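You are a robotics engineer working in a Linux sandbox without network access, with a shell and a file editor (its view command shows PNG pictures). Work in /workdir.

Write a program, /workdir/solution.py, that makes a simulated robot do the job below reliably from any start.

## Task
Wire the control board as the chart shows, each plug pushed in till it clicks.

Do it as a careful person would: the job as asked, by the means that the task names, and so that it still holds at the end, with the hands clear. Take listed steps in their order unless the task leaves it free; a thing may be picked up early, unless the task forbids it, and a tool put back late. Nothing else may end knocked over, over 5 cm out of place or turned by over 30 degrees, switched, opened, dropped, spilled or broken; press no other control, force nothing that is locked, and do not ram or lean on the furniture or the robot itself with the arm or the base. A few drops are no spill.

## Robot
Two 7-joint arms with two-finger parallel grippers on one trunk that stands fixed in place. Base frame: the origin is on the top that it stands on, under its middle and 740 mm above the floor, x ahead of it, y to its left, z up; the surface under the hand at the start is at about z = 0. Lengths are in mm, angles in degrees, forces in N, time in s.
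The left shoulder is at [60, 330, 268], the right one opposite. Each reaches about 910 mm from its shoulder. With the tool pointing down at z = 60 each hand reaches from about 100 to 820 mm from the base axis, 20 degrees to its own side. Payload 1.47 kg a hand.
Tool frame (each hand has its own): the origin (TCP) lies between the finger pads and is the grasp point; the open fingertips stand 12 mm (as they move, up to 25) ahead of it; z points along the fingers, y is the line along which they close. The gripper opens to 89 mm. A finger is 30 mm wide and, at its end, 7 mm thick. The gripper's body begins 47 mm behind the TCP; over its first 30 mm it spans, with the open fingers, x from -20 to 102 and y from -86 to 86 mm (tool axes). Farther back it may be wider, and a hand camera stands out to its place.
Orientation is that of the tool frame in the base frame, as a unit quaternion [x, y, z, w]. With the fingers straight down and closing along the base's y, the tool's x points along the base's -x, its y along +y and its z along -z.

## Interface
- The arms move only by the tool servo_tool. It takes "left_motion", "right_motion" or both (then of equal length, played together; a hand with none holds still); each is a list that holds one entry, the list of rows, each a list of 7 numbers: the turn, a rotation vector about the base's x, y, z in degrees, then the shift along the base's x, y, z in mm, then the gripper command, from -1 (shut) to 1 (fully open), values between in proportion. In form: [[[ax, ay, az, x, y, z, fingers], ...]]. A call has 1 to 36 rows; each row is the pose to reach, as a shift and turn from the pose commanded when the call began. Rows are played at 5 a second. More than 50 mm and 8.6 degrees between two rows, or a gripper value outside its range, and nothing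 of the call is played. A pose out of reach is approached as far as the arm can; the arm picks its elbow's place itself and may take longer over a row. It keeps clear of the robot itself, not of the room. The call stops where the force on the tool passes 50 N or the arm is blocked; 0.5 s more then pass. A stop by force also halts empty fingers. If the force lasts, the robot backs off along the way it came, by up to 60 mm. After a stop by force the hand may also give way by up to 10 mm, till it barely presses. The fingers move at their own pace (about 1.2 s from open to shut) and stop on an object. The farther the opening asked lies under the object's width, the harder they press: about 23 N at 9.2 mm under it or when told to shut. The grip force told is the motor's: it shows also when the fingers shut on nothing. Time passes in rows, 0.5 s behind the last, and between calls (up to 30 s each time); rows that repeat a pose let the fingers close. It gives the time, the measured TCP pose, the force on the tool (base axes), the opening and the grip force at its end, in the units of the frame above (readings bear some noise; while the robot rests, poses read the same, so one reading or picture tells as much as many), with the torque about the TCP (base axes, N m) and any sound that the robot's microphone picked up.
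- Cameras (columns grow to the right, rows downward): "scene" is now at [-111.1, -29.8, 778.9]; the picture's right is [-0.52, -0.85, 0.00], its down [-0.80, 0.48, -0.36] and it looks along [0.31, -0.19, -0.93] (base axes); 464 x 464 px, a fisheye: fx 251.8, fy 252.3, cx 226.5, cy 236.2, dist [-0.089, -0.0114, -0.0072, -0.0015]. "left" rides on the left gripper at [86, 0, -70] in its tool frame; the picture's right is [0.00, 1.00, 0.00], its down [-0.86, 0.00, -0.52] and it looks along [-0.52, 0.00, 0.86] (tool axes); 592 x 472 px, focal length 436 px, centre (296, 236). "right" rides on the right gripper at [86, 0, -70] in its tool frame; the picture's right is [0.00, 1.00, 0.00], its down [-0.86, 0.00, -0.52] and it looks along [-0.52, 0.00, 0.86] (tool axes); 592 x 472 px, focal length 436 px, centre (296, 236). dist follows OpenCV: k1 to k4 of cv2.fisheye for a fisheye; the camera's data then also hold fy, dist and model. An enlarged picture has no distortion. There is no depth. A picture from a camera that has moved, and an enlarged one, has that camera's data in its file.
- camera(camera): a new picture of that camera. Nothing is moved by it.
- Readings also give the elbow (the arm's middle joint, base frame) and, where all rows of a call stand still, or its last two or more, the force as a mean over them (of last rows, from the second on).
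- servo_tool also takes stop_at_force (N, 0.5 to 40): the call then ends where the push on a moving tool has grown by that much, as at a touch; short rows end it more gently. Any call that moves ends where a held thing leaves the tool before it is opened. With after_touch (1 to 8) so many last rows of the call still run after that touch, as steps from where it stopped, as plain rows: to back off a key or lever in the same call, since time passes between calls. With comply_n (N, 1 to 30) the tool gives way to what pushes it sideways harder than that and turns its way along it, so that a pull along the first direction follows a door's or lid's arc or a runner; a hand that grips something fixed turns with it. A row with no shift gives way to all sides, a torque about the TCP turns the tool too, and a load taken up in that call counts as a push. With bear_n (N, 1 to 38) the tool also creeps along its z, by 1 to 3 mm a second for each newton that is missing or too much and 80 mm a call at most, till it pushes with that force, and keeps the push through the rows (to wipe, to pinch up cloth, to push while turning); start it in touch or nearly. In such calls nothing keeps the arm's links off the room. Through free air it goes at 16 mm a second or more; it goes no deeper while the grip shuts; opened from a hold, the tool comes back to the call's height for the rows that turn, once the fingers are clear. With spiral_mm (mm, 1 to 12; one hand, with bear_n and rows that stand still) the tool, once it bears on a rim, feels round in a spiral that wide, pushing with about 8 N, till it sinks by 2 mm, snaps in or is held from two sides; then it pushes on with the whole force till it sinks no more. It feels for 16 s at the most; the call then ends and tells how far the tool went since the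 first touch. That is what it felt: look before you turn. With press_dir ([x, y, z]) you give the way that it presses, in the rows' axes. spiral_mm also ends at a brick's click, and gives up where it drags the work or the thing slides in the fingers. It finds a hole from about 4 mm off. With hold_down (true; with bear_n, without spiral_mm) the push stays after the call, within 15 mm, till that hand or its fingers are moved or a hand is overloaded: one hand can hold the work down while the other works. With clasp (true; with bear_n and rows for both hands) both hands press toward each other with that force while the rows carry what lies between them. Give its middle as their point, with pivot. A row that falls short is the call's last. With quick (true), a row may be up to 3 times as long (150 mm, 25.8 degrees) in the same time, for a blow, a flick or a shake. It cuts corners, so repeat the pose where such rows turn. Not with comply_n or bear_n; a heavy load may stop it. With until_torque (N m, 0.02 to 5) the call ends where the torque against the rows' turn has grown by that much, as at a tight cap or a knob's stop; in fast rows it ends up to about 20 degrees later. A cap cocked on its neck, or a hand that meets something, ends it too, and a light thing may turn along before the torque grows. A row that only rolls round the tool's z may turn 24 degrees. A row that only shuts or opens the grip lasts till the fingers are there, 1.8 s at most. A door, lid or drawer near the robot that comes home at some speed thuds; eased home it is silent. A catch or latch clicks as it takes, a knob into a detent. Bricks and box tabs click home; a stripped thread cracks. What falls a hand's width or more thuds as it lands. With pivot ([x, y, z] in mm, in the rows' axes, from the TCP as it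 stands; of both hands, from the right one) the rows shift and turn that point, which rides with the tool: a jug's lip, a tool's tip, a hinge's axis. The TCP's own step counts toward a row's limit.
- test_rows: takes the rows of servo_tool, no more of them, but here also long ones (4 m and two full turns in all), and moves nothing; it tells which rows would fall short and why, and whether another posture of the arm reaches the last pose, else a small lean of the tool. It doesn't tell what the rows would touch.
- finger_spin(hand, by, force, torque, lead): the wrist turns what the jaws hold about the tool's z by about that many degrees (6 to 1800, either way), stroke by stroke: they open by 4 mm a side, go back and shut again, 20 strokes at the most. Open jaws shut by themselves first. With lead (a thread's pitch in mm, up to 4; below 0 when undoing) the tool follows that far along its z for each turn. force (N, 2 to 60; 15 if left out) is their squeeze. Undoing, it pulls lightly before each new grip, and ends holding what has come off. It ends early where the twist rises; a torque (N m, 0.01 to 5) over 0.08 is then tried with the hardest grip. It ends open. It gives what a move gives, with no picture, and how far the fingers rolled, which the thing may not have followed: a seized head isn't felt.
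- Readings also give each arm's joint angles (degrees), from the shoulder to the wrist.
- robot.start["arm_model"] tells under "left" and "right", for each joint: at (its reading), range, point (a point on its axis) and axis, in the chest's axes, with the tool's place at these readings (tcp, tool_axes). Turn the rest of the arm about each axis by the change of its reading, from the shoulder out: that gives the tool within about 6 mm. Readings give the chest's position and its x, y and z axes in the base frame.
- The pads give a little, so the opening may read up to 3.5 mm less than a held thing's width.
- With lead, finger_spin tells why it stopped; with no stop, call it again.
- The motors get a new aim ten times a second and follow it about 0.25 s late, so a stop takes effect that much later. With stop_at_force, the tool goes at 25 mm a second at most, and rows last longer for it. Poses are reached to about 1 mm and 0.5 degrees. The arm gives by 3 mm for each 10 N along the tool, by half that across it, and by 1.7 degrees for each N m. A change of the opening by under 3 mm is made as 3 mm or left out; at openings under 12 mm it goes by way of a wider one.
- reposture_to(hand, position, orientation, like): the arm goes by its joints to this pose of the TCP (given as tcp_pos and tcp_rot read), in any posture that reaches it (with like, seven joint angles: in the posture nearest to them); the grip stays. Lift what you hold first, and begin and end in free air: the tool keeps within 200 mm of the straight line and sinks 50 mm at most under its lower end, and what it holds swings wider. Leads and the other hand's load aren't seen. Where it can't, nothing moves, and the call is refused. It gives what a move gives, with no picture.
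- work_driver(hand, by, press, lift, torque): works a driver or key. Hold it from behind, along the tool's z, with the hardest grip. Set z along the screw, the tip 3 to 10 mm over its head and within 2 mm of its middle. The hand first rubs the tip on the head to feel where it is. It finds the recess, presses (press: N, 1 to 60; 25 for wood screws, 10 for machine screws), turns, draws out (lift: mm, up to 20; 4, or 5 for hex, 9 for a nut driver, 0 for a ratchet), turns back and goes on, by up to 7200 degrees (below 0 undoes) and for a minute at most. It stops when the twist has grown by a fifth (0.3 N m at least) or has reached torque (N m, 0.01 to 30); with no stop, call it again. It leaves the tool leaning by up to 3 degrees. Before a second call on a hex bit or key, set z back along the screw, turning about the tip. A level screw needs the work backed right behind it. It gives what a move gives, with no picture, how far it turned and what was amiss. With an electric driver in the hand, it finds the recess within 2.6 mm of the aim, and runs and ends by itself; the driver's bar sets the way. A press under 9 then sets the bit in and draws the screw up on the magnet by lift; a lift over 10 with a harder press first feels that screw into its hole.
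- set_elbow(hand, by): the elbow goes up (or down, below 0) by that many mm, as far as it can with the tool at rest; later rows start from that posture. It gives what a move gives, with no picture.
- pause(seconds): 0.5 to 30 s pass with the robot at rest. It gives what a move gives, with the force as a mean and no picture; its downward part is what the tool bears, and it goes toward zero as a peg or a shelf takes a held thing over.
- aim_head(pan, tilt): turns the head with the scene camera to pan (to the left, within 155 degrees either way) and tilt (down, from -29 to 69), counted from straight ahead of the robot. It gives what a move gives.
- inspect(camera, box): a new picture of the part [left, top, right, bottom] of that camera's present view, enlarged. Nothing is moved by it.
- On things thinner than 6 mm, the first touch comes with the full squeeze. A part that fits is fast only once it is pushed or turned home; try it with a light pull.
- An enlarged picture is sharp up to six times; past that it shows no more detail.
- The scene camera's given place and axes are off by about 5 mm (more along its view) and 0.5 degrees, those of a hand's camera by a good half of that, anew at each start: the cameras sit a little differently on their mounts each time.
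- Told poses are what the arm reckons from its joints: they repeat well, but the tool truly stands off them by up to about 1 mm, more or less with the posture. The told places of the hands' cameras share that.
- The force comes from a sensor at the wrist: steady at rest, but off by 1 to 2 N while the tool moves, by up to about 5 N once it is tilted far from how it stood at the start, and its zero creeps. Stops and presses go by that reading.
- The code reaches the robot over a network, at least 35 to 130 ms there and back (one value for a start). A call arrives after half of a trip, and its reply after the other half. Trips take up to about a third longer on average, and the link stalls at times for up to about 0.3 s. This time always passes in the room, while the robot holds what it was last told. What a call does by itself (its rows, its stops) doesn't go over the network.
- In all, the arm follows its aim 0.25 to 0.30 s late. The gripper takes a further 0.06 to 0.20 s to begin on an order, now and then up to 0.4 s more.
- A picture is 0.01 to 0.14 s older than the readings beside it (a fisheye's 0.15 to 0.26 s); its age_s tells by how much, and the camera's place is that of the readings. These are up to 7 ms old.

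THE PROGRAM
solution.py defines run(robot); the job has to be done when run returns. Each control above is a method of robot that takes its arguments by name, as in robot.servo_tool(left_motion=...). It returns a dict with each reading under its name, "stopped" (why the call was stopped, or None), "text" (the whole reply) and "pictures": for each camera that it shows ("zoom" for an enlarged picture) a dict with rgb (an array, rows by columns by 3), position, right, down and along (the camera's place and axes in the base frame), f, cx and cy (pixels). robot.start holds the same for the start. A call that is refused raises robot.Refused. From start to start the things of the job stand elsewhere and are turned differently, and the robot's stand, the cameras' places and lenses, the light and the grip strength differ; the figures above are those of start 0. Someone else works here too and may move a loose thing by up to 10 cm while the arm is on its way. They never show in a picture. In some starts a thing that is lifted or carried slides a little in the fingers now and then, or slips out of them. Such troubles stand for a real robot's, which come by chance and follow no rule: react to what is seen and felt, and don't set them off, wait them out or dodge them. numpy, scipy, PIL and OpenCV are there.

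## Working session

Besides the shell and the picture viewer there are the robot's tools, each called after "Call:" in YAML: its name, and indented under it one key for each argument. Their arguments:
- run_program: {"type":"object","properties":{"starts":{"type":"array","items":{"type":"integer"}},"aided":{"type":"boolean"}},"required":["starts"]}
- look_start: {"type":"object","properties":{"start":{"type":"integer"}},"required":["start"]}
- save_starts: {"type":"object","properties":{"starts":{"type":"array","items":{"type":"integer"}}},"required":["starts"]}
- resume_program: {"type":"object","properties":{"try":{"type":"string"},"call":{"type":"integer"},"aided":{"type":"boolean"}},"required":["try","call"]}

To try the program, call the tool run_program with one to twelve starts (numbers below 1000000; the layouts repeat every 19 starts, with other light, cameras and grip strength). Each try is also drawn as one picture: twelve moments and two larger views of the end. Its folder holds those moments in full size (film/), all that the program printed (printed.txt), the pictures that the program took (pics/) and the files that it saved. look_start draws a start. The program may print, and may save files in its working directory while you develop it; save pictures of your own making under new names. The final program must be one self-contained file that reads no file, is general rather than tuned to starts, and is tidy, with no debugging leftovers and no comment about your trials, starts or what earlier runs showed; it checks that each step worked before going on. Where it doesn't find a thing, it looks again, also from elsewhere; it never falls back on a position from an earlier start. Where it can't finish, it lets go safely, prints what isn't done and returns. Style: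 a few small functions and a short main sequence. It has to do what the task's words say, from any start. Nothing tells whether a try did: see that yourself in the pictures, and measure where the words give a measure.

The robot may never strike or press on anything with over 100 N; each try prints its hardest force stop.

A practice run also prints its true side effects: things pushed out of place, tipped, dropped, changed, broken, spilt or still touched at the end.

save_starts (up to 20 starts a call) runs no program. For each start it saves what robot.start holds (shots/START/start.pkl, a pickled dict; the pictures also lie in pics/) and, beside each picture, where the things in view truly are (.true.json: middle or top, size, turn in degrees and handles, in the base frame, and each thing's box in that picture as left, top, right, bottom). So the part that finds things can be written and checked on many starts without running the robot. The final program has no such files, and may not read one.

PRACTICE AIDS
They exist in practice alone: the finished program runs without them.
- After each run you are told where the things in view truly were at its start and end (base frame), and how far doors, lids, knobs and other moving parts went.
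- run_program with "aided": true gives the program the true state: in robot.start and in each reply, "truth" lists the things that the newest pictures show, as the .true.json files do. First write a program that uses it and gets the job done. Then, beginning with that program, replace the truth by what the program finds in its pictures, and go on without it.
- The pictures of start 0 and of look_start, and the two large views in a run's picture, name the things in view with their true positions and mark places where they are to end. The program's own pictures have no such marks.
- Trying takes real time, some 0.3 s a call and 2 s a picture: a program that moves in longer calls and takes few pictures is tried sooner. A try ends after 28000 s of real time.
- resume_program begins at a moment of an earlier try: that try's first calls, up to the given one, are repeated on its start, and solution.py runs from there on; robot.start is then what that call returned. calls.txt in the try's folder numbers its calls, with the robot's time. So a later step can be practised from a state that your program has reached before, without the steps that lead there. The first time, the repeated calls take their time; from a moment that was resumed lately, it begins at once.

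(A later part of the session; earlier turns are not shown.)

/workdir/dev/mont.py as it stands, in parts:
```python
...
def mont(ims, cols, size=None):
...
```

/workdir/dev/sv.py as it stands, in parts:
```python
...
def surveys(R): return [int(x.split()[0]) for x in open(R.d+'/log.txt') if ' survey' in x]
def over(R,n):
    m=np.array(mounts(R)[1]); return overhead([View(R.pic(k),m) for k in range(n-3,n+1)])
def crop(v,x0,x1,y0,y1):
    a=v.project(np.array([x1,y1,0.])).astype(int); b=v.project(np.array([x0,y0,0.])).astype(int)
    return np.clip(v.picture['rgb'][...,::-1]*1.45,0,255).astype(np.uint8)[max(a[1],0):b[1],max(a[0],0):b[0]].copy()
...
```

```bash
cd /workdir && cat dev/see.py
```

```text
from collections import Counter, namedtuple
from contextlib import suppress
from itertools import product

import cv2
import numpy as np
from scipy.ndimage import map_coordinates, uniform_filter1d
from scipy.optimize import least_squares, linear_sum_assignment
from scipy.spatial.distance import cdist
from scipy.spatial.transform import Rotation as Rot

# ---------------------------------------------------------------- the board and the leads (mm)

NAMES = ["RADIO NET", "LAMP IN", "CONTROLLER NET", "CONTROLLER LAMP", "CONTROLLER BUS",
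         *[f"DRIVER {n} {port}" for n in (1, 2, 3, 4) for port in ("IN", "OUT")], "POWER HUB BUS"]
COLOURS = ["blue", "orange"] * 2 + ["yellow"] * 10
WIRES = [(0, 2), (1, 3), (4, 5), (6, 9), (7, 10), (8, 11), (12, 13)]  # the chart: sockets that a lead joins
PARTNER = {a: b for wire in WIRES for a, b in (wire, wire[::-1])}
ALONG = np.cumsum([0, 61, 49, 37, 37, 42, 36, 37, 36, 37, 36, 37, 36, 62.0])  # from the first socket
SOCKET_Z = 27.0
FRAME = (10.6, 8.6)                 # half width and height of a socket's coloured frame
HOLE = {"blue": (7.3, 5.4), "orange": (3.8, 3.8), "yellow": (5.9, 3.9)}
BODY = np.array([12.0, 7.0, 6.0])   # half sizes of a plug's body: to the tip, to its left, up
TIP = {"blue": 12.0, "orange": 9.0, "yellow": 8.0}
BOOT = (8.0, 3.9, 2.6)              # its length, and its radius at the body and at the cable
BEVEL = 1.7
CABLE_RADIUS = 2.0
CABLE = 283.0
UNTRACED = 30.0                     # the cost of a pair of plugs with no cable seen between them
MIX = {"blue": (-1, 0, 1), "orange": (1, 0, -1), "yellow": (0, 1, -1)}


def ramp(value, low, high):
    return np.clip((value - low) / (high - low), 0, 1)


def grid(*axes):
    return np.stack(np.meshgrid(*axes, indexing="ij"), -1)


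def span(half, step):
    return np.arange(-half, half + step / 2, step)


def turn(yaw, pitch=0.0, roll=0.0):
    """Rotation by yaw to the left, pitch nose up and roll, in degrees."""
    return Rot.from_euler("ZYX", [yaw, -pitch, roll], degrees=True)


def wrap(angle):
    return (angle + 180) % 360 - 180


def heading(way):
    return np.degrees(np.arctan2(way[1], way[0]))


def unit(angles):
    return np.stack([np.cos(angles), np.sin(angles)], 1)


def resampled(points, count):
    return np.stack([np.interp(np.linspace(0, 1, count), np.linspace(0, 1, len(points)), c) for c in points.T], 1)


# ---------------------------------------------------------------- pictures

class View:
    """A pinhole picture; mount is the camera's offset (mm, degrees) from its told place."""

    def __init__(self, picture, mount=np.zeros(6)):
        self.picture = picture
        axes = np.stack([picture["right"], picture["down"], picture["along"]], 1)
        self.position = picture["position"] + axes @ mount[:3]
        self.axes = axes @ Rot.from_rotvec(mount[3:], degrees=True).as_matrix()
        self.f = picture["f"]
        self.centre = np.array([picture["cx"], picture["cy"]]) - 0.5
        self.maps = {}

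    def project(self, points):
        seen = (points - self.position) @ self.axes
        return self.f * seen[..., :2] / seen[..., 2:] + self.centre

    def on_level(self, pixels, z):
        flat = (pixels - self.centre) / self.f
        rays = flat @ self.axes[:, :2].T + self.axes[:, 2]
        return self.position + rays * (z - self.position[2]) / rays[..., 2:]

    def shows(self, points):
        pixels = self.project(points)
        return np.all((pixels >= 0) & (pixels <= np.array(self.picture["rgb"].shape[1::-1]) - 1), -1)

    def map(self, name):
        if name not in self.maps:
            self.maps[name] = colour_map(self.picture["rgb"], name)
        return self.maps[name]

    def at_pixels(self, name, pixels):
        return map_coordinates(self.map(name), [pixels[..., 1], pixels[..., 0]], order=1)

    def at(self, name, points):
        return self.at_pixels(name, self.project(points))


def table_colour(rgb):
    """The colour of the grey table: the brighter half of a picture's dull pixels."""
    pixels = rgb[::4, ::4].reshape(-1, 3).astype(np.float32)
    top = pixels.max(1)
    dull = pixels[(top - pixels.min(1) <= 0.3 * top) & (top >= np.percentile(top, 30))]
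    return np.maximum(np.median(dull if len(dull) else pixels, 0), 20)


def colour_map(rgb, name):
    """Per pixel: how surely it is that colour or "dark" (0 to 1), or a colour's plain strength."""
    if name.startswith("cable "):
        return ramp(cv2.GaussianBlur(colour_map(rgb, name[6:]), (0, 0), 1.5), 0.0, 0.75)
    rgb = cv2.GaussianBlur(rgb.astype(np.float32), (0, 0), 0.7) / table_colour(rgb)
    r, g, b = np.moveaxis(rgb, -1, 0)
    top = rgb.max(-1)
    if name == "dark":
        return ramp(top, 0.65, 0.35)
    if name == "light":
        return top
    if name == "darkness":
        return -top
    if name.endswith("ness"):
        return rgb @ np.array(MIX[name[:-4]], np.float32)
    top = top + 0.05
    if name == "blue":
        return ramp((b - r) / top, 0.3, 0.55)
    if name == "orange":
        return ramp((r - g) / top, 0.28, 0.42) * ramp((g - b) / top, 0.06, 0.16)
    return ramp((g - b) / top, 0.28, 0.52) * ramp((r - g) / top, 0.42, 0.3)


def overhead(views, step=0.8):
    """Joins views from one place into one that looks straight down; later views cover earlier."""
    x, y, z = views[0].position
    picture = dict(position=views[0].position, right=[0, -1, 0], down=[-1, 0, 0], along=[0, 0, -1],
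                   f=z / step, cx=(560 - y) / step, cy=(540 - x) / step)
    size = int(540 / step), int(1060 / step)
    points = View(picture).on_level(grid(*map(np.arange, size))[..., ::-1], 0)
    rgb = np.full((*size, 3), 100, np.float32)
    for view in views:
        pixels, inside = view.project(points).astype(np.float32), view.shows(points)
        source = view.picture["rgb"] * (100 / table_colour(view.picture["rgb"]))
        rgb[inside] = cv2.remap(source.astype(np.float32), pixels, None, cv2.INTER_LINEAR)[inside]
    return View(dict(picture, rgb=rgb))


# ---------------------------------------------------------------- finding the sockets

def find_board(view):
    """The middles of all sockets, from the row of coloured frames, or None."""
    frame = np.array([[0, y, z] for y, z in ((-8.5, 0), (8.5, 0), (-5, 6.5), (5, 6.5), (-5, -6.5), (5, -6.5))])
    rest = np.array([[0, y, z] for y, z in ((0, 0), (-14.5, 0), (14.5, 0))])
    first = grid(np.arange(330, 530, 1.5), np.arange(120, 520, 2.0), [SOCKET_Z]).reshape(-1, 3)
    score = 0
    for colour, along in zip(COLOURS, ALONG):
        middle = first[:, None] - [0, along, 0]
        score = score + view.at(colour, middle + frame).mean(1) - view.at(colour, middle + rest).mean(1)
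    if score.max() < 0.25 * len(ALONG):
        return None
    return first[score.argmax()] - np.outer(ALONG, [0, 1, 0])


def find_socket(view, colour, middle, reach, half_width=13.0):
    """A socket's middle in the plane of the face, and how well its frame matches (-1 to 1)."""
    step = 0.2
    z, y = np.moveaxis(grid(span(11, step), span(half_width, step)), -1, 0)
    wide, high = HOLE[colour]
    hole = np.hypot(y, z) - wide if colour == "orange" else np.maximum(abs(y) - wide, abs(z) - high)
    frame = np.maximum(abs(y) - FRAME[0], abs(z) - FRAME[1])
    model = (ramp(frame, 0.25, -0.25) - ramp(hole, 0.25, -0.25)).astype(np.float32)
    points = middle + grid([0], span(half_width + reach, step), span(11 + reach, step))[0]
    match = cv2.matchTemplate(view.at(colour + "ness", points).astype(np.float32), model.T.copy(),
                              cv2.TM_CCOEFF_NORMED)
    best = np.array(np.unravel_index(match.argmax(), match.shape))
    found = middle + [0, *(best * step - reach)]
    outline = found + grid([0], [-half_width, half_width], [-FRAME[1], FRAME[1]]).reshape(-1, 3)
    if best.min() == 0 or best.max() >= min(match.shape) - 1 or not view.shows(outline).all():
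        return found, 0.0
    return found, float(match.max())


def find_hole(view, colour, middle, reach=4.0):
    """A socket's middle from its dark hole alone, which shows between the fingers, and the match."""
    step = 0.1
    wide, high = HOLE[colour]
    half = min(wide + 1.2, 7.4), high + 1.2
    y, z = np.moveaxis(grid(span(half[0], step), span(half[1], step)), -1, 0)
    hole = np.hypot(y, z) - wide if colour == "orange" else np.maximum(abs(y) - wide, abs(z) - high)
    points = middle + grid([0], span(half[0] + reach, step), span(half[1] + reach, step))[0]
    match = cv2.matchTemplate(view.at("light", points).astype(np.float32),
                              ramp(hole, -1.2, -0.8).astype(np.float32), cv2.TM_CCOEFF_NORMED)
    best = np.array(np.unravel_index(match.argmax(), match.shape))
    return middle + [0, *(best * step - reach)], float(match.max())


# ---------------------------------------------------------------- finding the plugs

class Plug:
    """A plug's colour and pose (its body's middle, yaw, pitch, roll); course is the way of its cable to its mate."""

    def __init__(self, colour, pose, score=1.0, socket=None):
        self.colour, self.pose, self.score, self.socket = colour, np.array(pose, float), score, socket
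        self.middle, self.yaw = self.pose[:3], self.pose[3]
        self.axes = turn(*self.pose[3:]).as_matrix()
        self.mate, self.course, self.doubt = None, np.zeros((0, 3)), UNTRACED

    def point(self, local):
        return self.middle + np.asarray(local, float) @ self.axes.T

    def body(self):
        """Points (x, y, top, hardness) all over the plug."""
        return np.insert(self.point(np.r_[grid(span(12, 4), [-7, 0, 7], [6]).reshape(-1, 3),
                                          grid([-20, -16, 16, 20], [-3, 3], [4]).reshape(-1, 3)]), 3, 1, axis=1)

    def points(self):
        """The same with its half of the cable, which is soft but for its first stretch from a socket."""
        half = self.course[:len(self.course) // 2 + 1] + [0, 0, CABLE_RADIUS]
        return np.r_[self.body(), np.c_[half, np.where(half[:, 2] > SOCKET_Z - 1.5, 0.75, 0.25)]]

    def __repr__(self):  # dev
        return f"{self.colour}{np.round(self.pose, 1).tolist()}/{self.score:.2f}"  # dev


def plug_score(view, colour, middles, yaw, tip=True):
    """How much level plugs at these middles show a body, a black boot and a pale tip (1 at best)."""
    def seen(name, *axes):
        return view.at(name, middles[:, None] + turn(yaw).apply(grid(*axes).reshape(-1, 3))).mean(1)
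    body = seen(colour, [-10.5, -6, 0, 6, 10], [-5, 0, 5], [3])
    beside = seen(colour, [-8, 0, 8], [-12, 12], [0])
    boot = seen("dark", [-18, -16.5, -15], [-0.8, 0.8], [1.5])
    nose = [17, 18.5], [-1.5, 1.5], [2.5]
    return body - 0.4 * beside + 0.5 * (boot - 1) - 0.3 * tip * (seen(colour, *nose) + seen("dark", *nose))


def best_plug(views, colour, middles, yaws):
    middles = middles.reshape(-1, 3)
    scores = np.mean([[plug_score(view, colour, middles, yaw) for yaw in yaws] for view in views], 0)
    k, m = np.unravel_index(scores.argmax(), scores.shape)
    return Plug(colour, [*middles[m], wrap(yaws[k]), 0, 0], scores[k, m])


def find_plugs(view, colour, face, known):
    """The plugs of a colour that lie in front of the board's face, besides the known, surest first."""
    places = grid(np.arange(40, face - 8, 2.0), span(540, 2.0), [BODY[2]]).reshape(-1, 3)
    thick = np.mean([view.at(colour, places + [x, y, 0]) for x in (-3, 0, 3) for y in (-3, 0, 3)], 0)
    places, yaws = places[thick > 0.7], np.arange(0, 360, 10)
    scores = np.array([plug_score(view, colour, places, yaw) for yaw in yaws])
    plugs, left = list(known), scores.max(0)
    for k in range(COLOURS.count(colour)):
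        if k == len(plugs):
            if left.max(initial=0) < 0.35:
                break
            best = left.argmax()
            plug = best_plug([view], colour, places[best] + grid(span(1.5, 0.75), span(1.5, 0.75), [0]),
                             yaws[scores[:, best].argmax()] + span(8, 2))
            plugs.append(Plug(colour, fit_plug([view], plug, [2, 2, 0.01, 6, 0.01, 0.01]).pose, plug.score))
        beside = (places - view.on_level(view.project(plugs[k].middle), BODY[2])) @ plugs[k].axes
        left[(abs(beside[:, 0]) < 20) & (abs(beside[:, 1]) < 10.5)] = 0
    return plugs[len(known):]


def plug_at(view, sockets, k):
    """The plug that sticks in a socket, home or not, or None."""
    outs, yaws = BODY[0] + np.arange(-1, 14, 0.5), span(12, 6)
    scores = np.array([plug_score(view, COLOURS[k], sockets[k] - np.outer(outs, turn(yaw).apply([1, 0, 0])), yaw, False)
                       for yaw in yaws])
    if scores.max() < 0.6:
        return None
    yaw, out = grid(yaws, outs)[scores > scores.max() - 0.03].mean(0)
    guess = Plug(COLOURS[k], [*(sockets[k] - turn(yaw).apply([out, 0, 0])), yaw, 0, 0])
    return Plug(COLOURS[k], fit_plug([view], guess, [3, 1, 0.01, 3, 0.01, 0.01]).pose, scores.max(), k)


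def hull_samples(view, plug, corners):
    """Points along the outline of a convex part, in the plug's frame, with their outward image normals."""
    pixels = view.project(plug.point(corners))
    hull = cv2.convexHull(pixels.astype(np.float32), returnPoints=False)[:, 0]
    points, normals = [], []
    for a, b in zip(hull, np.roll(hull, -1)):
        edge = pixels[b] - pixels[a]
        normal = np.array([edge[1], -edge[0]]) / (np.linalg.norm(edge) + 1e-9)
        normal *= np.sign(normal @ (pixels[a] - pixels.mean(0)))
        count = max(1, round(np.linalg.norm(corners[b] - corners[a])))
        points += [corners[a] + (k + 0.5) / count * (corners[b] - corners[a]) for k in range(count)]
        normals += [normal] * count
    return np.array(points), np.array(normals)


def ring(x, radius):
    return np.insert(radius * unit(np.radians(np.arange(0, 360, 12))), 0, x, axis=1)


def outlines(view, plug, held):
    """The plug's edges as seen from behind: what fades across each, points, normals, and their offset."""
    body, body_normals = hull_samples(view, plug, grid(*[[BEVEL - h, h - BEVEL] for h in BODY]).reshape(-1, 3))
    boot, boot_normals = hull_samples(view, plug, np.r_[ring(-BODY[0], BOOT[1]), ring(-BODY[0] - BOOT[0], BOOT[2])])
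    cable, cable_normals = hull_samples(view, plug, ring(-BODY[0] - BOOT[0], CABLE_RADIUS))
    ahead = np.diff(view.project(plug.point([[-20, 0, 0], [-12, 0, 0]])), axis=0)[0]
    ahead /= np.linalg.norm(ahead)
    free = np.where(body_normals @ ahead < -0.7, abs(body[:, 1]) > 4, not held or body_normals @ ahead > 0.7)
    side, near = boot_normals @ ahead > -0.5, cable_normals @ ahead > 0.4
    return [(plug.colour + "ness", body[free], body_normals[free], BEVEL),
            ("darkness", boot[side], boot_normals[side], 0.0),
            ("darkness", cable[near], -cable_normals[near], 0.0)]


def outline_edges(view, plug, reach, held):
    """The plug's edges where the picture really has them, near where its pose predicts them."""
    found, total = [], 0
    for name, local, normals, offset in outlines(view, plug, held):
        points = plug.point(local)
        scale = view.f / ((points - view.position) @ view.axes[:, 2])[:, None]
        steps = span(reach + 0.25, 0.05)
        pixels = view.project(points)[:, None] + (normals * scale)[:, None] * (offset + steps[:, None])
        profile = view.at_pixels(name, pixels)
        drop = uniform_filter1d(profile[:, :-10] - profile[:, 10:], 5)
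        best = (drop * (1 - 0.4 * ramp(abs(steps[5:-5]), 0.3, reach))).argmax(1)
        rows = np.arange(len(best))
        clear = (drop[rows, best] > 0.05) & (best > 0) & (best < drop.shape[1] - 1)
        found.append(np.c_[local, normals / scale, pixels[rows, best + 5] - normals * scale * offset][clear])
        total += len(best)
    return np.concatenate(found), total


def fit_plug(views, guess, doubt, held=False):
    """Fits a plug's pose to its edges; doubt is the guess's. The score is the share of edges that fit."""
    plug = guess
    for reach in (3.0, 2.0, 1.2, 0.7):
        edges, totals = zip(*[outline_edges(view, plug, reach, held) for view in views])

        def misses(pose):
            moved = Plug(guess.colour, pose)
            return np.concatenate([((view.project(moved.point(edge[:, :3])) - edge[:, 5:]) * edge[:, 3:5]).sum(1)
                                   for view, edge in zip(views, edges)])

        def residuals(pose):
            miss = misses(pose) / (0.2 * reach)
            return np.r_[np.sign(miss) * np.sqrt(np.log1p(miss ** 2)), (pose - guess.pose) / doubt]
        pose = least_squares(residuals, plug.pose, x_scale=[1, 1, 1, 4, 4, 4], max_nfev=30).x
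        plug = Plug(guess.colour, pose, (abs(misses(pose)) < 0.25).sum() / sum(totals))
    return plug


# ---------------------------------------------------------------- following the cables

def cable_end(view, plug):
    """Where a cable leaves its plug, as seen against the table, and at what angle."""
    boot, behind = view.on_level(view.project(plug.point([[-20, 0, 0], [-24, 0, 0]])), CABLE_RADIUS)[:, :2]
    return boot, np.arctan2(*(behind - boot)[::-1])


def follow_cable(view, plug, ends, step=4.0, beam=600):
    """The cost and the course of the smoothest cable-long way from a plug to each of the ends."""
    goals, goal_angles = map(np.array, zip(*[cable_end(view, end) for end in ends]))
    start, angle = cable_end(view, plug)
    ways, angles, costs = start[None, None], np.array([angle]), np.zeros(1)
    best = [(np.inf, None)] * len(ends)
    bends = np.radians([-28, -18, -10, -4.5, 0, 4.5, 10, 18, 28])
    for n in range(1, int(1.25 * CABLE / step)):
        angles = (angles[:, None] + bends).ravel()
        parent = np.repeat(np.arange(len(ways)), len(bends))
        places = ways[parent, -1] + step * unit(angles)
        on = view.at("cable " + plug.colour, np.insert(places, 2, CABLE_RADIUS, axis=1))
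        costs = (costs[:, None] + 6 * bends ** 2).ravel() + 2 * (1 - on) ** 2
        order = np.argsort(costs)
        cells = np.round(np.c_[places / 1.8, angles % (2 * np.pi) / 0.18][order]).astype(int)
        keep = order[np.sort(np.unique(cells @ [1000000, 1000, 1], return_index=True)[1])[:beam]]
        ways = np.concatenate([ways[parent[keep]], places[keep, None]], 1)
        angles, costs = angles[keep], costs[keep]
        gap = np.linalg.norm(ways[:, -1, None] - goals, axis=2)
        total = (costs[:, None] + (gap / 3) ** 2 + 8 * (1 + np.cos(angles[:, None] - goal_angles))
                 + ((n * step - CABLE) / 12) ** 2)
        best = [min(old, (total[k, e], ways[k]), key=lambda item: item[0])
                for e, (old, k) in enumerate(zip(best, total.argmin(0)))]
    return best


def best_matching(costs, rest):
    """The cheapest way to pair off the indices in rest; of an odd number, one is left over."""
    if len(rest) < 2:
        return 0.0, []
    options = [best_matching(costs, rest[1:])] if len(rest) % 2 else []
    for other in rest[1:]:
        cost, pairs = best_matching(costs, [k for k in rest[1:] if k != other])
        options.append((cost + costs[rest[0], other], pairs + [(rest[0], other)]))
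    return min(options)


def draped(flat, plug, mate):
    """A cable's course with its height: it sinks from each plug to the table."""
    way = np.linspace(0, CABLE, len(flat))
    z = sum((p.middle[2] - CABLE_RADIUS) * (1 + np.cos(np.pi * ramp(length, 0, 5.5 * p.middle[2]))) / 2
            for p, length in ((plug, way), (mate, way[::-1])))
    return np.c_[flat, CABLE_RADIUS + z]


def join(plug, mate, course):
    plug.mate, plug.course, mate.mate, mate.course = mate, course, plug, course[::-1]


def paired_before(plug, mate, earlier):
    """Whether two plugs were put in as one lead, or were seen as one and have not moved since."""
    if plug.socket is not None and mate.socket is not None:
        return PARTNER[plug.socket] == mate.socket
    return any(p.mate and np.linalg.norm([p.middle - plug.middle, p.mate.middle - mate.middle]) < 5 for p in earlier)


def pair_plugs(view, plugs, earlier):
    """Gives each plug its mate and the course of their cable from its own end."""
    ways = [follow_cable(view, plug, plugs) for plug in plugs]
    seen = np.array([[cost for cost, _ in row] for row in ways])
    costs = np.minimum(np.minimum(seen, seen.T), UNTRACED)
    known = np.array([[paired_before(plug, mate, earlier) for mate in plugs] for plug in plugs])
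    for a, b in best_matching(costs - 14 * known, list(range(len(plugs))))[1]:
        flat = ways[a][b][1] if seen[a, b] < seen[b, a] else ways[b][a][1][::-1]
        sight = view.project(np.insert(flat, 2, CABLE_RADIUS, axis=1))
        join(plugs[a], plugs[b], view.on_level(sight, draped(flat, plugs[a], plugs[b])[:, 2:]))
        plugs[a].doubt = plugs[b].doubt = costs[a, b]
```

```bash
cd /workdir && cat dev/resume.py dev/solution_shim.py dev/shim.py dev/sum.sh dev/sv.py dev/sv2.py dev/off.py dev/xs.py dev/sub.py; ls runs | tail -40
```

```text
# goes on from a parked moment of an earlier try, with the mounts of a logged run of the same start
import sys; sys.path.insert(0,'/workdir/dev')
import numpy as np, act, shim
from ld import Run
from sv import mounts
def go(robot,logged,rounds=80,hook=None):
    R=Run('/workdir/runs/'+logged); now=robot.start; M=mounts(R); act.ROUNDS=rounds
    def measure(j):
        S=np.array(M[2]); j.sockets=S[0]+np.outer(act.ALONG/act.ALONG[-1],S[1]-S[0]); j.face=j.sockets[:,0].mean(); j.mount=np.array(M[1])
        r=j.robot.pause(seconds=0.5)
        for h,m in zip(j.hands,M[0]):
            h.mount=np.array(m); h.sockets=j.sockets; h.take_in(r); h.aim,h.aim_rot,h.opening,h.parked=h.position,h.rot,h.gap,True
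        act.note('MOUNTS',*M)
    act.Job.measure=measure
    class Rb:
        start=R.start; Refused=robot.Refused
        def __getattr__(s,k): return getattr(robot,k)
    if hook: hook(act)
    shim.go(Rb(),act)
import sys
sys.path.insert(0,'/workdir/dev')
def run(robot):
    import shim,act
    shim.go(robot,act)
import sys,time,traceback,pickle
import numpy as np
class Proxy:
    def __init__(s,r): s._r=r; s.start=r.start; s.Refused=r.Refused; s.n=0; s.truth={}; s.rec=[]
    def __getattr__(s,k):
        f=getattr(s._r,k)
        def g(**kw):
            s.n+=1
            try: x=f(**kw)
            except s.Refused as e:
                print('      !! REFUSED',s.n,k,e); s.n-=1; raise
            if 'truth' in x: s.truth[s.n]=x['truth']
            s.rec.append((s.n,k,kw,{a:b for a,b in x.items() if a not in('pictures','text','truth')}))
            odd=[a for a in x if 'leant' in a]
            if odd or x.get('stopped') or (x.get('heard') not in (None,'snap')): print('      !!',s.n,k,odd,(x.get('stopped') or '')[:100],x.get('heard'))
            return x
        return g
def go(robot,mod,fn='run'):
    p=Proxy(robot); out=open('log.txt','w'); old=sys.stdout; sys.stdout=out
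    np.set_printoptions(precision=1,suppress=True,linewidth=250,legacy='1.25')
    def note(*a): print('%4d'%p.n,*a,flush=True)
    for m in (mod,sys.modules.get('plan')):
        if m: m.note=note
    t=time.time()
    try: getattr(mod,fn)(p)
    except Exception: traceback.print_exc(file=out)
    print('real',round(time.time()-t),'cpu',round(time.process_time())); sys.stdout=old; out.close()
    pickle.dump((p.rec,p.truth,{a:b for a,b in robot.start.items()}),open('rec.pkl','wb'))
    print(''.join(open('log.txt').readlines()[-2:])[-200:])
#!/bin/bash
for d in runs/$1_start*; do f=$d/log.txt; echo "$d jobs $(grep -c JOB $f) tugs $(grep -c ' tug ' $f) miss $(grep -c MISS $f) spiral $(grep -c spiral $f) pops $(grep -c ' pop' $f) search $(grep -c search $f) $(grep 'unwired' $f) $(tail -1 $f)"; grep "SETBACK\|Error" $f | cut -c1-120 | sed 's/^/      /'; done
import sys,re; sys.path.insert(0,'/workdir/dev')
from see import *; from ld import *; from mont import mont
def mounts(R):
    l=[x for x in open(R.d+'/log.txt') if 'MOUNTS' in x][0].split('MOUNTS')[1]
    return eval('['+l.replace(']] [',']], [').replace('] [[','], [[')+']')
def surveys(R): return [int(x.split()[0]) for x in open(R.d+'/log.txt') if ' survey' in x]
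def over(R,n):
    m=np.array(mounts(R)[1]); return overhead([View(R.pic(k),m) for k in range(n-3,n+1)])
def crop(v,x0,x1,y0,y1):
    a=v.project(np.array([x1,y1,0.])).astype(int); b=v.project(np.array([x0,y0,0.])).astype(int)
    return np.clip(v.picture['rgb'][...,::-1]*1.45,0,255).astype(np.uint8)[max(a[1],0):b[1],max(a[0],0):b[0]].copy()
if __name__=='__main__':
    R=Run(sys.argv[1]); cols=int(sys.argv[2]); box=eval(sys.argv[3]); k=float(sys.argv[4]); ns=[int(a) for a in sys.argv[5:]] or surveys(R)
    ims=[]
    for n in ns:
        im=crop(over(R,n),*box); im=cv2.resize(im,None,fx=k,fy=k,interpolation=cv2.INTER_AREA if k<1 else cv2.INTER_CUBIC); cv2.putText(im,str(n),(3,im.shape[0]-6),0,.5,(0,0,255),1); ims.append(im)
    while len(ims)%cols: ims.append(ims[0]*0)
    cv2.imwrite('/workdir/dev/v.png',mont(ims,cols))
# overhead montage for runs without a log
import sys,glob,re; sys.path.insert(0,'/workdir/dev')
from sv import *
import json
def pic(d,n):
    f=glob.glob(f'{d}/pics/{n:03d}_zoom.png')[0]; j=json.load(open(f[:-4]+'.json'))
    p={k:np.array(v) if isinstance(v,list) else v for k,v in j.items()}; p['rgb']=cv2.imread(f)[...,::-1]; return p
def scenes(d): return sorted(int(re.search(r'(\d+)_scene',f).group(1)) for f in glob.glob(d+'/pics/*_scene.png'))[2:]
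if __name__=='__main__':
    d=sys.argv[1]; cols=int(sys.argv[2]); box=eval(sys.argv[3]); k=float(sys.argv[4]); ns=eval('scenes(d)'+sys.argv[5])
    ims=[]
    for n in ns:
        im=crop(overhead([View(pic(d,m)) for m in range(n+1,n+5)]),*box); im=cv2.resize(im,None,fx=k,fy=k,interpolation=cv2.INTER_AREA if k<1 else cv2.INTER_CUBIC); cv2.putText(im,str(n+4),(3,im.shape[0]-6),0,.5,(0,0,255),1); ims.append(im)
    while len(ims)%cols: ims.append(ims[0]*0)
    cv2.imwrite('/workdir/dev/v.png',mont(ims,cols))
# offline replay of surveys and planning
import sys,time; sys.path.insert(0,'/workdir/dev')
from sv import *
import act,plan
np.set_printoptions(precision=1,suppress=True,linewidth=250,legacy='1.25')
def job_of(R):
    class F: start=R.start
    j=act.Job(F()); M=mounts(R); j.mount=np.array(M[1]); S=np.array(M[2]); j.sockets=S[0]+np.outer(ALONG/ALONG[-1],S[1]-S[0])
    for h,m in zip(j.hands,M[0]): h.mount=np.array(m); h.sockets=j.sockets
    j.face=j.sockets[:,0].mean(); j.search=lambda *a: []
    return j
def replay(j,R,n):
    act.scene_pictures=lambda r:[R.pic(k) for k in range(n-3,n+1)]
    v=over(R,n)
    j.survey(); return v
if __name__=='__main__':
    R=Run(sys.argv[1]); j=job_of(R)
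    for n in [int(a) for a in sys.argv[2:]] or surveys(R):
        print('==',n); t=time.time(); replay(j,R,n); t1=time.time(); m=plan.repair(j) or plan.next_move(j)
        if m:
            c=plan.best_grip(j.points(but=[m[0]]),m[0]); print('  ->',m,np.round(c,1))
            if c[0]>=10: plan.best_tug(j,m[0],j.sockets[m[1]] if m.place is None else m.place.middle)
        print('  t %.1f %.1f'%(t1-t,time.time()-t1))
# collects crossings between loose leads at the first survey and when plugging begins
import sys,glob,pickle; sys.path.insert(0,'/workdir/dev')
from off import *
plan.note=act.note=lambda *a:0
def line(p): return np.r_[[p.point([20,0,0])],p.course,[p.mate.point([20,0,0])]][:,:2]
def cross(a,b):
    u,v=np.diff(a,axis=0)[:,None],np.diff(b,axis=0)[None]; w=b[None,:-1]-a[:-1,None]
    c=lambda p,q:p[...,0]*q[...,1]-p[...,1]*q[...,0]
    d=c(u,v)+1e-12; s,t=c(w,v)/d,c(w,u)/d
    return [(i,j,a[i]+s[i,j]*u[i,0]) for i,j in zip(*np.nonzero((s>=0)&(s<1)&(t>=0)&(t<1)))]
if __name__=='__main__':
  out=[]
  for d in sorted(glob.glob('runs/02[01]_start*'))[int(sys.argv[1])::2]:
    R=Run(d)
    if len(R.rec)<50: continue
    j=job_of(R); S=surveys(R)
    first=[int(l.split()[0]) for l in open(d+'/log.txt') if 'JOB' in l and ' None cost' in l][0]
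    row=[]
    for n in (S[0],first):
        j.plugs=[]; v=replay(j,R,n); L=sorted([p for i,p in enumerate(j.plugs) if p.mate in j.plugs[i:]],key=lambda p:-p.middle[1]-p.mate.middle[1]); r=[]
        for a in range(len(L)):
            for b in range(a+1,len(L)):
                X=cross(line(L[a]),line(L[b]))
                if X: r.append(f'{a}{b}:{len(X)}')
                for i,k,p in X: out.append((d,n,a,b,i,k,p,line(L[a]),line(L[b])))
        row.append(r)
    print(d,int(d.split('start')[1])%19,row,flush=True)
  pickle.dump(out,open(f'/tmp/xs{sys.argv[1]}.pkl','wb'))
def sub(path,pairs):
    s=open(path).read()
    for a,b in pairs:
        assert s.count(a)==1,(path,a,s.count(a))
        s=s.replace(a,b)
    open(path,'w').write(s)
def between(path,a,b):
    s=open(path).read(); i=s.index(a); return s[i:s.index(b,i)] if b else s[i:]
019_start28
019_start33
019_start34
020_start38
020_start39
020_start40
020_start41
020_start42
020_start43
020_start44
020_start45
020_start46
020_start47
021_start43
021_start48
021_start49
021_start50
021_start51
021_start52
021_start53
021_start54
021_start55
021_start56
022_start57
022_start58
022_start59
022_start60
022_start61
022_start62
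022_start63
022_start64
022_start65
022_start66
022_start67
022_start68
023_start68
024_start68
025_start68
026_start68
027_start68
```

```bash
cd /workdir && python3 dev/sv2.py runs/022_start68 3 "(120,480,-300,520)" 0.6 "[:15]" && cat runs/022_start68/printed.txt | head -20; cat runs/023_start68/log.txt | grep -v "^ *[0-9]*   \(down\|shut\|close\|held\)" | cut -c1-220 | head -90
```

```text
Looking again: out of reach
Looking again: out of reach
Looking again: out of reach
Looking again: out of reach
Looking again: out of reach
Looking again: out of reach
Looking again: out of reach
Looking again: out of reach
Looking again: the fingers met something
Looking again: out of reach
Looking again: the fingers met something
Looking again: out of reach
Looking again: the fingers did not shut on it
Looking again: out of reach
Looking again: the fingers met something
Looking again: out of reach
Looking again: the fingers met something
Looking again: out of reach
Looking again: out of reach
Looking again: out of reach
  28 calib left 18 0.09 [  0.1  -0.6   0.2   0.   -0.    0.1 450.3 292.1]
  42 calib right 21 0.3 [  0.1   1.3  -1.6   0.5   0.3  -0.2 449.4 292.3]
  42 MOUNTS [[0.107, -0.602, 0.222, 0.041, -0.032, 0.147], [0.11, 1.296, -1.571, 0.522, 0.263, -0.219]] [1.308, 0.484, 10.871, -0.129, 0.023, -0.384] [[450.29, 292.15, 27.0], [452.92, -251.13, 27.0]]
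  47 survey
  47   seen (328,288,24)-(347,250,23)/4 (366,190,7)-(369,148,7)/4 (394,61,-17)-(381,21,-18)/3 (338,-251,37)-(364,-284,37)/4 (366,-38,0)-(366,-80,-1)/4 (320,-194,-3)-(322,-151,-3)/4 (318,12,4)-(314,54,5)/3 [] 14
  47   options {4: 20.6, 6: 15.8, 9: 11.0, 5: 18.3, 0: -2.8}
  47 JOB blue[328.6, 288.5, 6.0, 24.2, 0.0, 0.0]/1.00 -> 0 blue[351.0, 346.8, 6.0, 0.0, 0.0, 0.0]/1.00 cost 0.0 back 7
  71 survey
  71   seen (350,347,2)-(350,260,-18)/3 (366,190,7)-(368,148,6)/3 (364,-284,37)-(338,-251,37)/3 (394,61,-17)-(381,21,-18)/4 (365,-80,-1)-(366,-38,0)/3 (320,-193,-3)-(322,-151,-3)/3 (318,12,4)-(314,54,5)/3 [] 14
  71   options {4: 20.2, 6: 15.6, 5: 18.3, 9: 11.3, 2: -2.3}
  71 JOB blue[350.4, 260.6, 6.0, -18.4, -0.0, -0.0]/1.00 -> 2 blue[351.0, 306.8, 6.0, 0.0, 0.0, 0.0]/1.00 cost 0.0 back 7
  95 survey
  95   seen (352,347,5)-(350,306,2)/4 (366,190,7)-(369,148,7)/3 (381,21,-18)-(394,61,-17)/3 (364,-284,37)-(338,-251,37)/3 (366,-80,-1)-(366,-38,0)/4 (320,-193,-2)-(322,-151,-3)/3 (318,12,4)-(314,54,5)/3 [] 14
  95   options {4: 21.1, 6: 15.7, 5: 18.8, 9: 10.9, 1: -2.1}
  95 JOB orange[366.3, 190.5, 6.0, 7.4, 0.0, 0.0]/1.00 -> 1 orange[371.0, 254.8, 6.0, 0.0, 0.0, 0.0]/1.00 cost 0.0 back 7
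 119 survey
 119   seen (350,305,2)-(352,347,5)/3 (370,154,-23)-(372,255,6)/3 (394,61,-18)-(381,21,-18)/3 (364,-284,37)-(338,-251,37)/4 (366,-38,0)-(366,-80,-1)/3 (322,-151,-3)-(320,-193,-3)/4 (318,12,4)-(314,54,5)/3 [] 14
 119   options {4: 21.0, 6: 16.0, 5: 15.4, 9: 10.9, 3: -1.9}
 119 JOB orange[371.0, 154.6, 6.0, -23.9, 0.0, -0.0]/1.00 -> 3 orange[371.0, 214.8, 6.0, 0.0, 0.0, 0.0]/1.00 cost 0.0 back 7
 143 survey
 143   seen (350,306,3)-(352,347,5)/3 (370,215,2)-(373,256,3)/4 (394,61,-17)-(381,21,-18)/3 (338,-251,37)-(364,-284,37)/4 (366,-38,0)-(365,-80,-1)/3 (322,-151,-3)-(320,-193,-3)/4 (318,12,4)-(314,54,6)/3 [] 14
 143   options {5: 10.3, 4: 6.3, 6: 16.0, 9: 11.2}
 143 JOB yellow[394.5, 61.9, 6.0, -17.8, 0.0, 0.0]/1.00 -> 4 yellow[391.0, 162.8, 6.0, 0.0, 0.0, 0.0]/1.00 cost 0.0 back 7
 167 survey
 167   seen (352,347,5)-(350,305,2)/4 (370,215,2)-(373,256,4)/4 (381,22,-27)-(392,163,18)/2 (363,-284,37)-(338,-251,37)/3 (366,-38,0)-(366,-80,-1)/3 (320,-193,-2)-(322,-151,-3)/4 (318,12,4)-(316,70,11)/3 [] 14
 167   options {9: 8.1, 5: 6.6}
 167 JOB yellow[381.8, 22.3, 6.0, -28.0, 0.0, 0.0]/1.00 -> 5 yellow[391.0, 122.8, 6.0, 0.0, 0.0, 0.0]/1.00 cost 0.0 back 7
 191 survey
 191   seen (351,305,0)-(352,347,5)/3 (373,256,4)-(370,215,2)/4 (364,-284,37)-(338,-251,37)/4 (366,-38,0)-(366,-80,-1)/3 (320,-193,-3)-(322,-151,-3)/4 (319,13,-4)-(315,91,8)/3 (383,157,14)-(397,124,12)/3 [] 14
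 191   options {6: 12.1, 9: 5.1}
 191 JOB yellow[319.5, 13.9, 6.0, -4.2, 0.0, 0.0]/0.99 -> 9 yellow[331.0, 30.8, 6.0, 0.0, 0.0, 0.0]/1.00 cost 0.0 back 7
 215 survey
 215   seen (352,347,4)-(350,305,2)/4 (370,215,2)-(373,256,3)/4 (338,-251,38)-(364,-284,37)/3 (366,-80,-1)-(366,-38,-1)/4 (331,30,0)-(315,91,8)/3 (322,-151,-3)-(320,-193,-3)/3 (383,157,14)-(397,124,12)/3 [] 14
 215   options {6: 12.1}
 215 JOB yellow[315.4, 91.9, 6.0, 9.0, -0.0, -0.0]/0.83 -> 6 yellow[371.0, 62.8, 6.0, 0.0, 0.0, 0.0]/1.00 cost 5.0 back 7
 227   slide 30
      !! 229 servo_tool [] stopped in row 3 (left hand): the force on the tool changed by as much as was asked; the commanded p None
      !! 232 servo_tool [] stopped in row 1 (left hand): the force on the tool changed by as much as was asked; the commanded p None
Looking again: a cable drew tight
 232 SETBACK a cable drew tight
 241 survey
 241   seen (352,347,5)-(350,305,0)/3 (370,215,2)-(373,256,4)/4 (338,-251,37)-(363,-284,37)/3 (366,-38,0)-(366,-80,-1)/3 (320,-193,-3)-(322,-151,-3)/3 (301,37,2)-(287,83,3)/3 (349,148,13)-(366,111,4)/3 [] 14
 241   options {9: 7.9, 6: 15.6, 4: 3.9}
 241 JOB yellow[349.8, 148.4, 6.0, 13.5, 0.0, 0.0]/0.99 -> 4 yellow[351.0, 162.8, 6.0, 0.0, 0.0, 0.0]/1.00 cost 0.0 back 7
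 265 survey
 265   seen (352,347,5)-(350,305,2)/3 (370,215,2)-(373,256,3)/3 (300,38,-1)-(292,84,-9)/3 (338,-251,37)-(364,-284,37)/3 (366,-38,-1)-(366,-80,-1)/3 (373,113,7)-(355,162,13)/3 (320,-193,-3)-(322,-151,-2)/4 [] 14
 265   options {9: 7.6, 6: 11.8}
 265 JOB yellow[300.9, 38.1, 6.0, -1.1, 0.0, 0.0]/0.99 -> 9 yellow[331.0, 30.8, 6.0, 0.0, 0.0, 0.0]/1.00 cost 0.0 back 7
 289 survey
 289   seen (350,305,2)-(352,347,6)/4 (370,215,2)-(373,256,3)/3 (364,-284,37)-(338,-251,38)/3 (366,-38,0)-(366,-80,-1)/4 (377,116,7)-(354,162,16)/3 (320,-193,-3)-(322,-151,-3)/4 (320,32,3)-(298,84,0)/4 [] 14
 289   options {6: 12.2}
 289 JOB yellow[298.6, 84.7, 6.0, -0.4, -0.0, 0.0]/0.88 -> 6 yellow[331.0, 70.8, 6.0, 0.0, 0.0, 0.0]/1.00 cost 5.0 back 7
      !! 298 servo_tool [] stopped in row 14 (left hand): the force on the tool changed by as much as was asked; the commanded  None
 301   slide 31
      !! 306 servo_tool [] stopped in row 8 (left hand): the force on the tool changed by as much as was asked; the commanded p None
 315 survey
 315   seen (350,305,2)-(352,347,4)/3 (370,215,2)-(373,256,4)/3 (338,-251,37)-(363,-284,37)/3 (366,-38,-1)-(366,-80,-1)/4 (320,-194,-4)-(322,-151,-3)/4 (318,25,-8)-(331,67,-5)/4 (339,164,48)-(358,159,56)/4 [] 14
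 315   options {5: 69.6}
 315 JOB yellow[358.3, 159.1, 6.0, 56.1, 0.0, -0.0]/0.86 -> 5 yellow[371.0, 122.8, 6.0, 0.0, 0.0, 0.0]/1.00 cost 30.0 back 7
 315   tug (3.9, Tug(grip=array([327.8, 105.9,   2. ]), yaw=66.81715027880192, shift=array([ 18., -24.,   0.]), twist=0, aloft=True))
      !! 324 servo_tool [] stopped in row 8 (left hand): the force on the tool changed by as much as was asked; the commanded p None
 333 survey
 333   seen (352,347,5)-(350,305,1)/3 (370,215,2)-(373,256,4)/4 (339,165,61)-(377,137,67)/3 (338,-251,37)-(364,-284,37)/3 (366,-80,-1)-(366,-38,-1)/3 (331,67,-6)-(318,25,-7)/4 (322,-151,-3)-(320,-193,-3)/4 [] 14
 333   options {4: 12.1, 5: 10.6}
 333 JOB yellow[377.3, 137.6, 6.0, 67.5, -0.0, -0.0]/0.98 -> 5 yellow[371.0, 122.8, 6.0, 0.0, 0.0, 0.0]/1.00 cost 0.0 back 7
 357 survey
 357   seen (351,305,0)-(352,347,5)/3 (370,215,2)-(373,256,4)/3 (366,-80,-1)-(366,-38,-1)/3 (363,-284,38)-(338,-251,37)/4 (338,162,54)-(388,122,36)/3 (320,-193,-3)-(322,-151,-3)/4 (326,55,-18)-(318,25,-7)/3 [] 14
 357   options {6: 17.3}
 357 JOB yellow[326.2, 55.4, 6.0, -18.1, -0.0, 0.0]/0.99 -> 6 yellow[391.0, 70.8, 6.0, 0.0, 0.0, 0.0]/1.00 cost 5.0 back 7
      !! 366 servo_tool [] stopped in row 13 (left hand): the force on the tool changed by as much as was asked; the commanded  None
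Looking again: the fingers met something
 366 SETBACK the fingers met something
 374 survey
 374   seen (352,347,4)-(350,305,2)/3 (370,215,1)-(373,256,3)/4 (364,-284,38)-(338,-251,37)/3 (366,-38,-1)-(365,-80,-1)/3 (339,161,54)-(391,120,32)/3 (320,-193,-3)-(322,-151,-3)/3 (325,56,-17)-(318,24,-7)/3 [] 14
 374   options {}
 374 JOB yellow[366.6, -38.4, 6.0, -1.5, 0.0, -0.0]/0.99 -> 7 None cost 0.0 back 7
 395     push 0.1/8,-0,3 2.3/12,-3,6 6.4/9,-2,3 CLICK
 405 survey
 405   seen (352,346,4)-(350,305,2)/3 (370,215,2)-(373,256,3)/4 7-(397,-95,-31)/4 (338,-251,37)-(364,-284,37)/4 (322,-151,-3)-(320,-193,-2)/3 (339,161,54)-(391,120,33)/3 (317,21,-18)-(325,56,-17)/3 [] 14
 405   options {}
 405 JOB yellow[397.7, -95.3, 6.0, -31.5, 0.0, 0.0]/1.00 -> 10 None cost 0.0 back 7
 426     push 0.1/9,-1,3 1.9/11,-2,3 5.9/6,-1,1 CLICK
 436 survey
 436   seen (352,347,5)-(350,305,2)/3 (370,215,2)-(373,256,3)/4 7-10/7 (338,-251,37)-(363,-284,38)/3 (322,-151,-3)-(320,-194,-4)/4 (339,161,54)-(391,120,32)/3 (325,56,-17)-(318,24,-8)/4 [] 14
 436   options {}
 436 JOB yellow[322.5, -151.6, 6.0, -3.7, 0.0, -0.0]/0.99 -> 8 None cost 0.0 back 7
 459     push 0.1/9,-2,3 0.6/15,-4,5 MISS
 468     spiral [ 6.4 -0.2  0. ] 
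 470     push 3.5/10,6,4 7.2/9,5,3 CLICK
      !! 473 servo_tool [] stopped in row 3 (right hand): the force on the tool changed by as much as was asked; the commanded  None
```

View /workdir/dev/v.png

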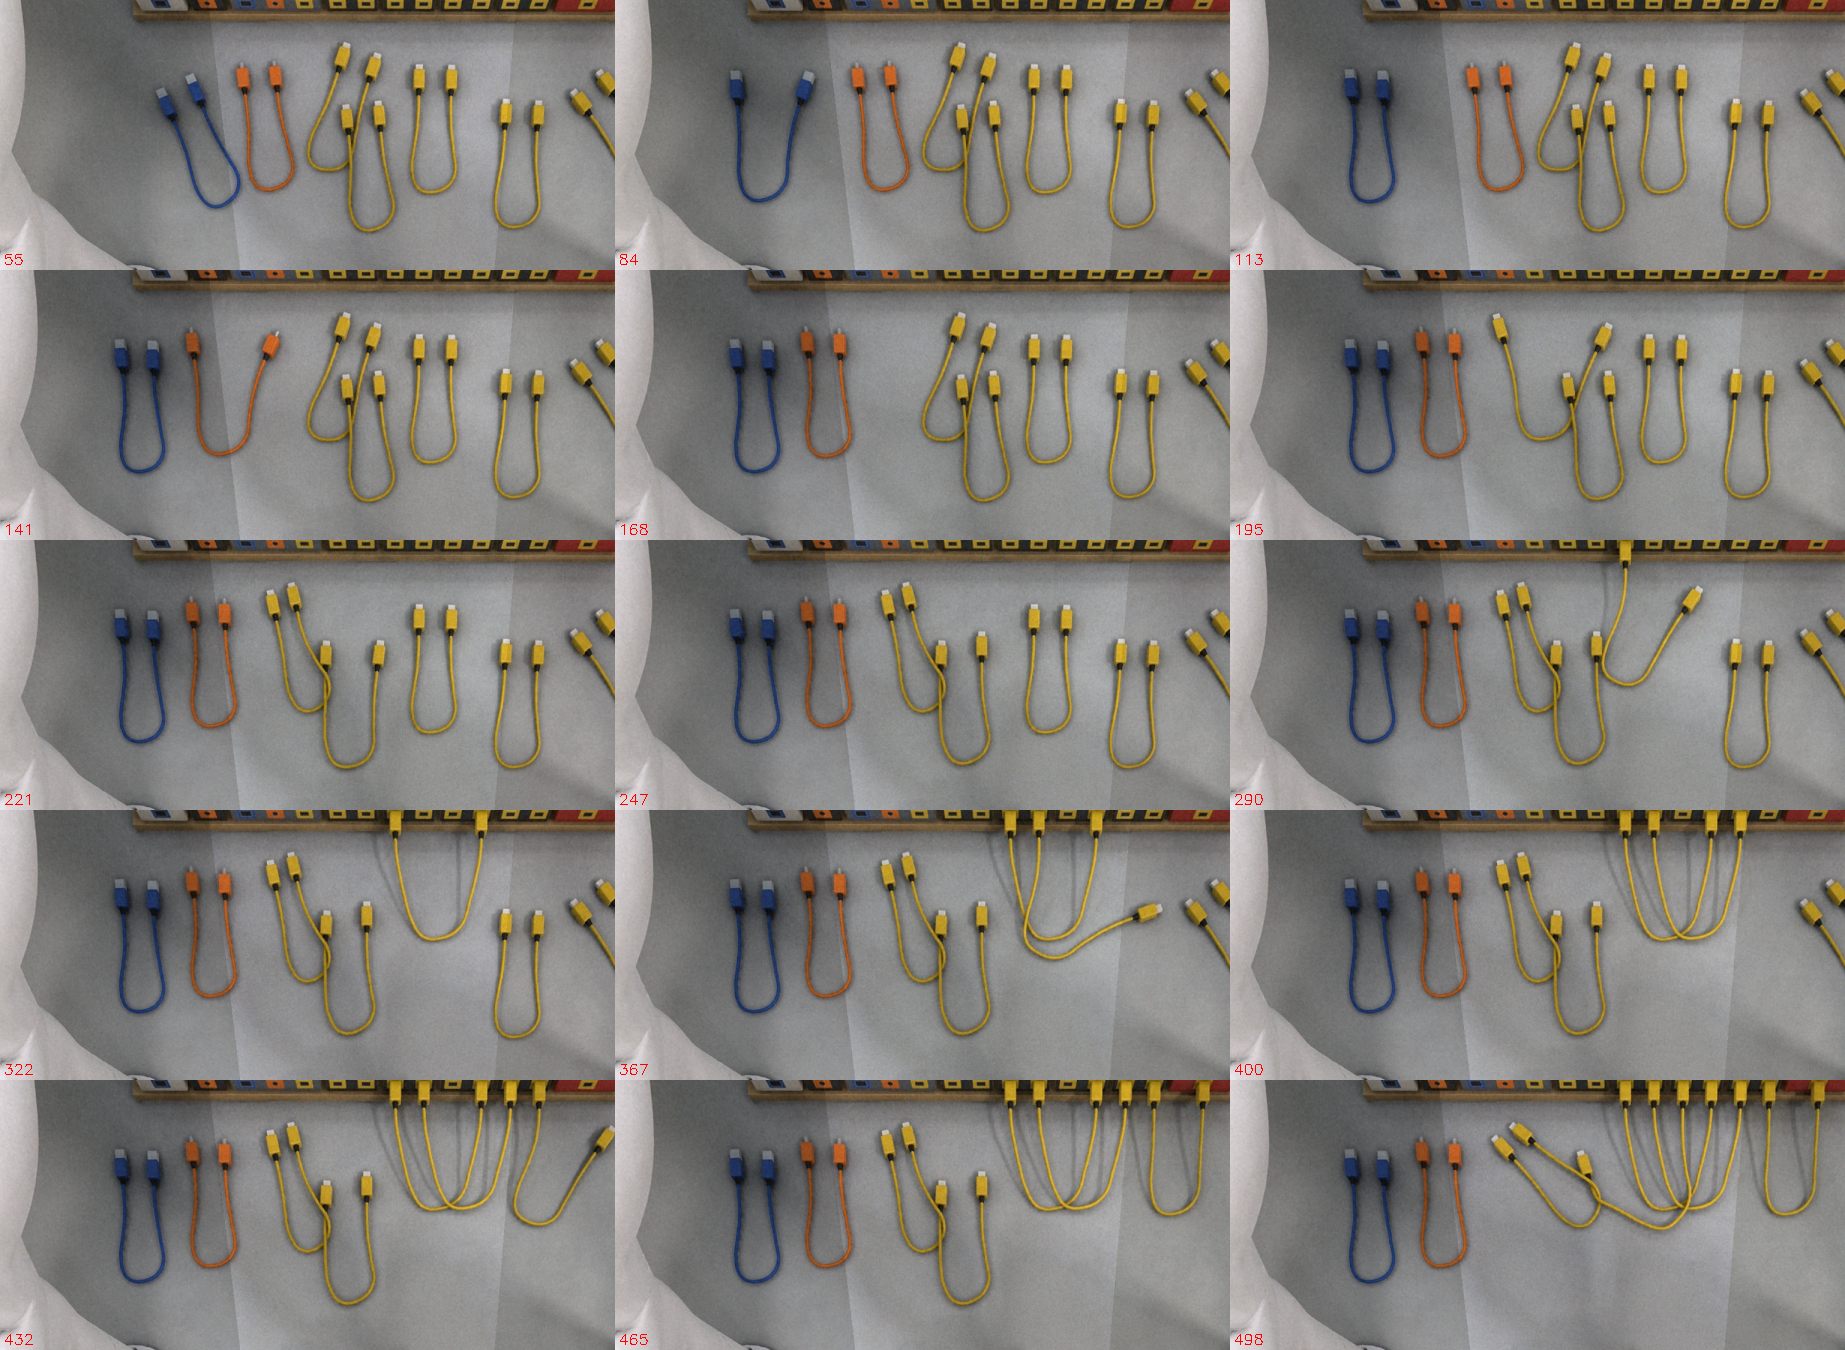

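```bash
cd /workdir && cat > dev/t7.py <<'E'
import sys,glob; sys.path.insert(0,'/workdir/dev')
from sv import *
which=sys.argv[1]
ims=[]
for s in range(38,57):
    d=sorted(glob.glob(f'runs/02[01]_start{s}'))[-1]; R=Run(d)
    n=surveys(R)[0] if which=='first' else [int(l.split()[0]) for l in open(d+'/log.txt') if 'JOB' in l and ' None cost' in l][0]
    im=crop(over(R,n),130,470,-340,440); im=cv2.resize(im,None,fx=.5,fy=.5,interpolation=cv2.INTER_AREA); cv2.putText(im,f'{s} L{s%19}',(3,im.shape[0]-6),0,.5,(0,0,255),1); ims.append(im)
ims.append(ims[0]*0)
cv2.imwrite('/workdir/dev/v.png',mont(ims,4))
E
python3 dev/t7.py first; cp dev/v.png dev/v0.png; python3 dev/t7.py plug
```

```text
(no output)
```

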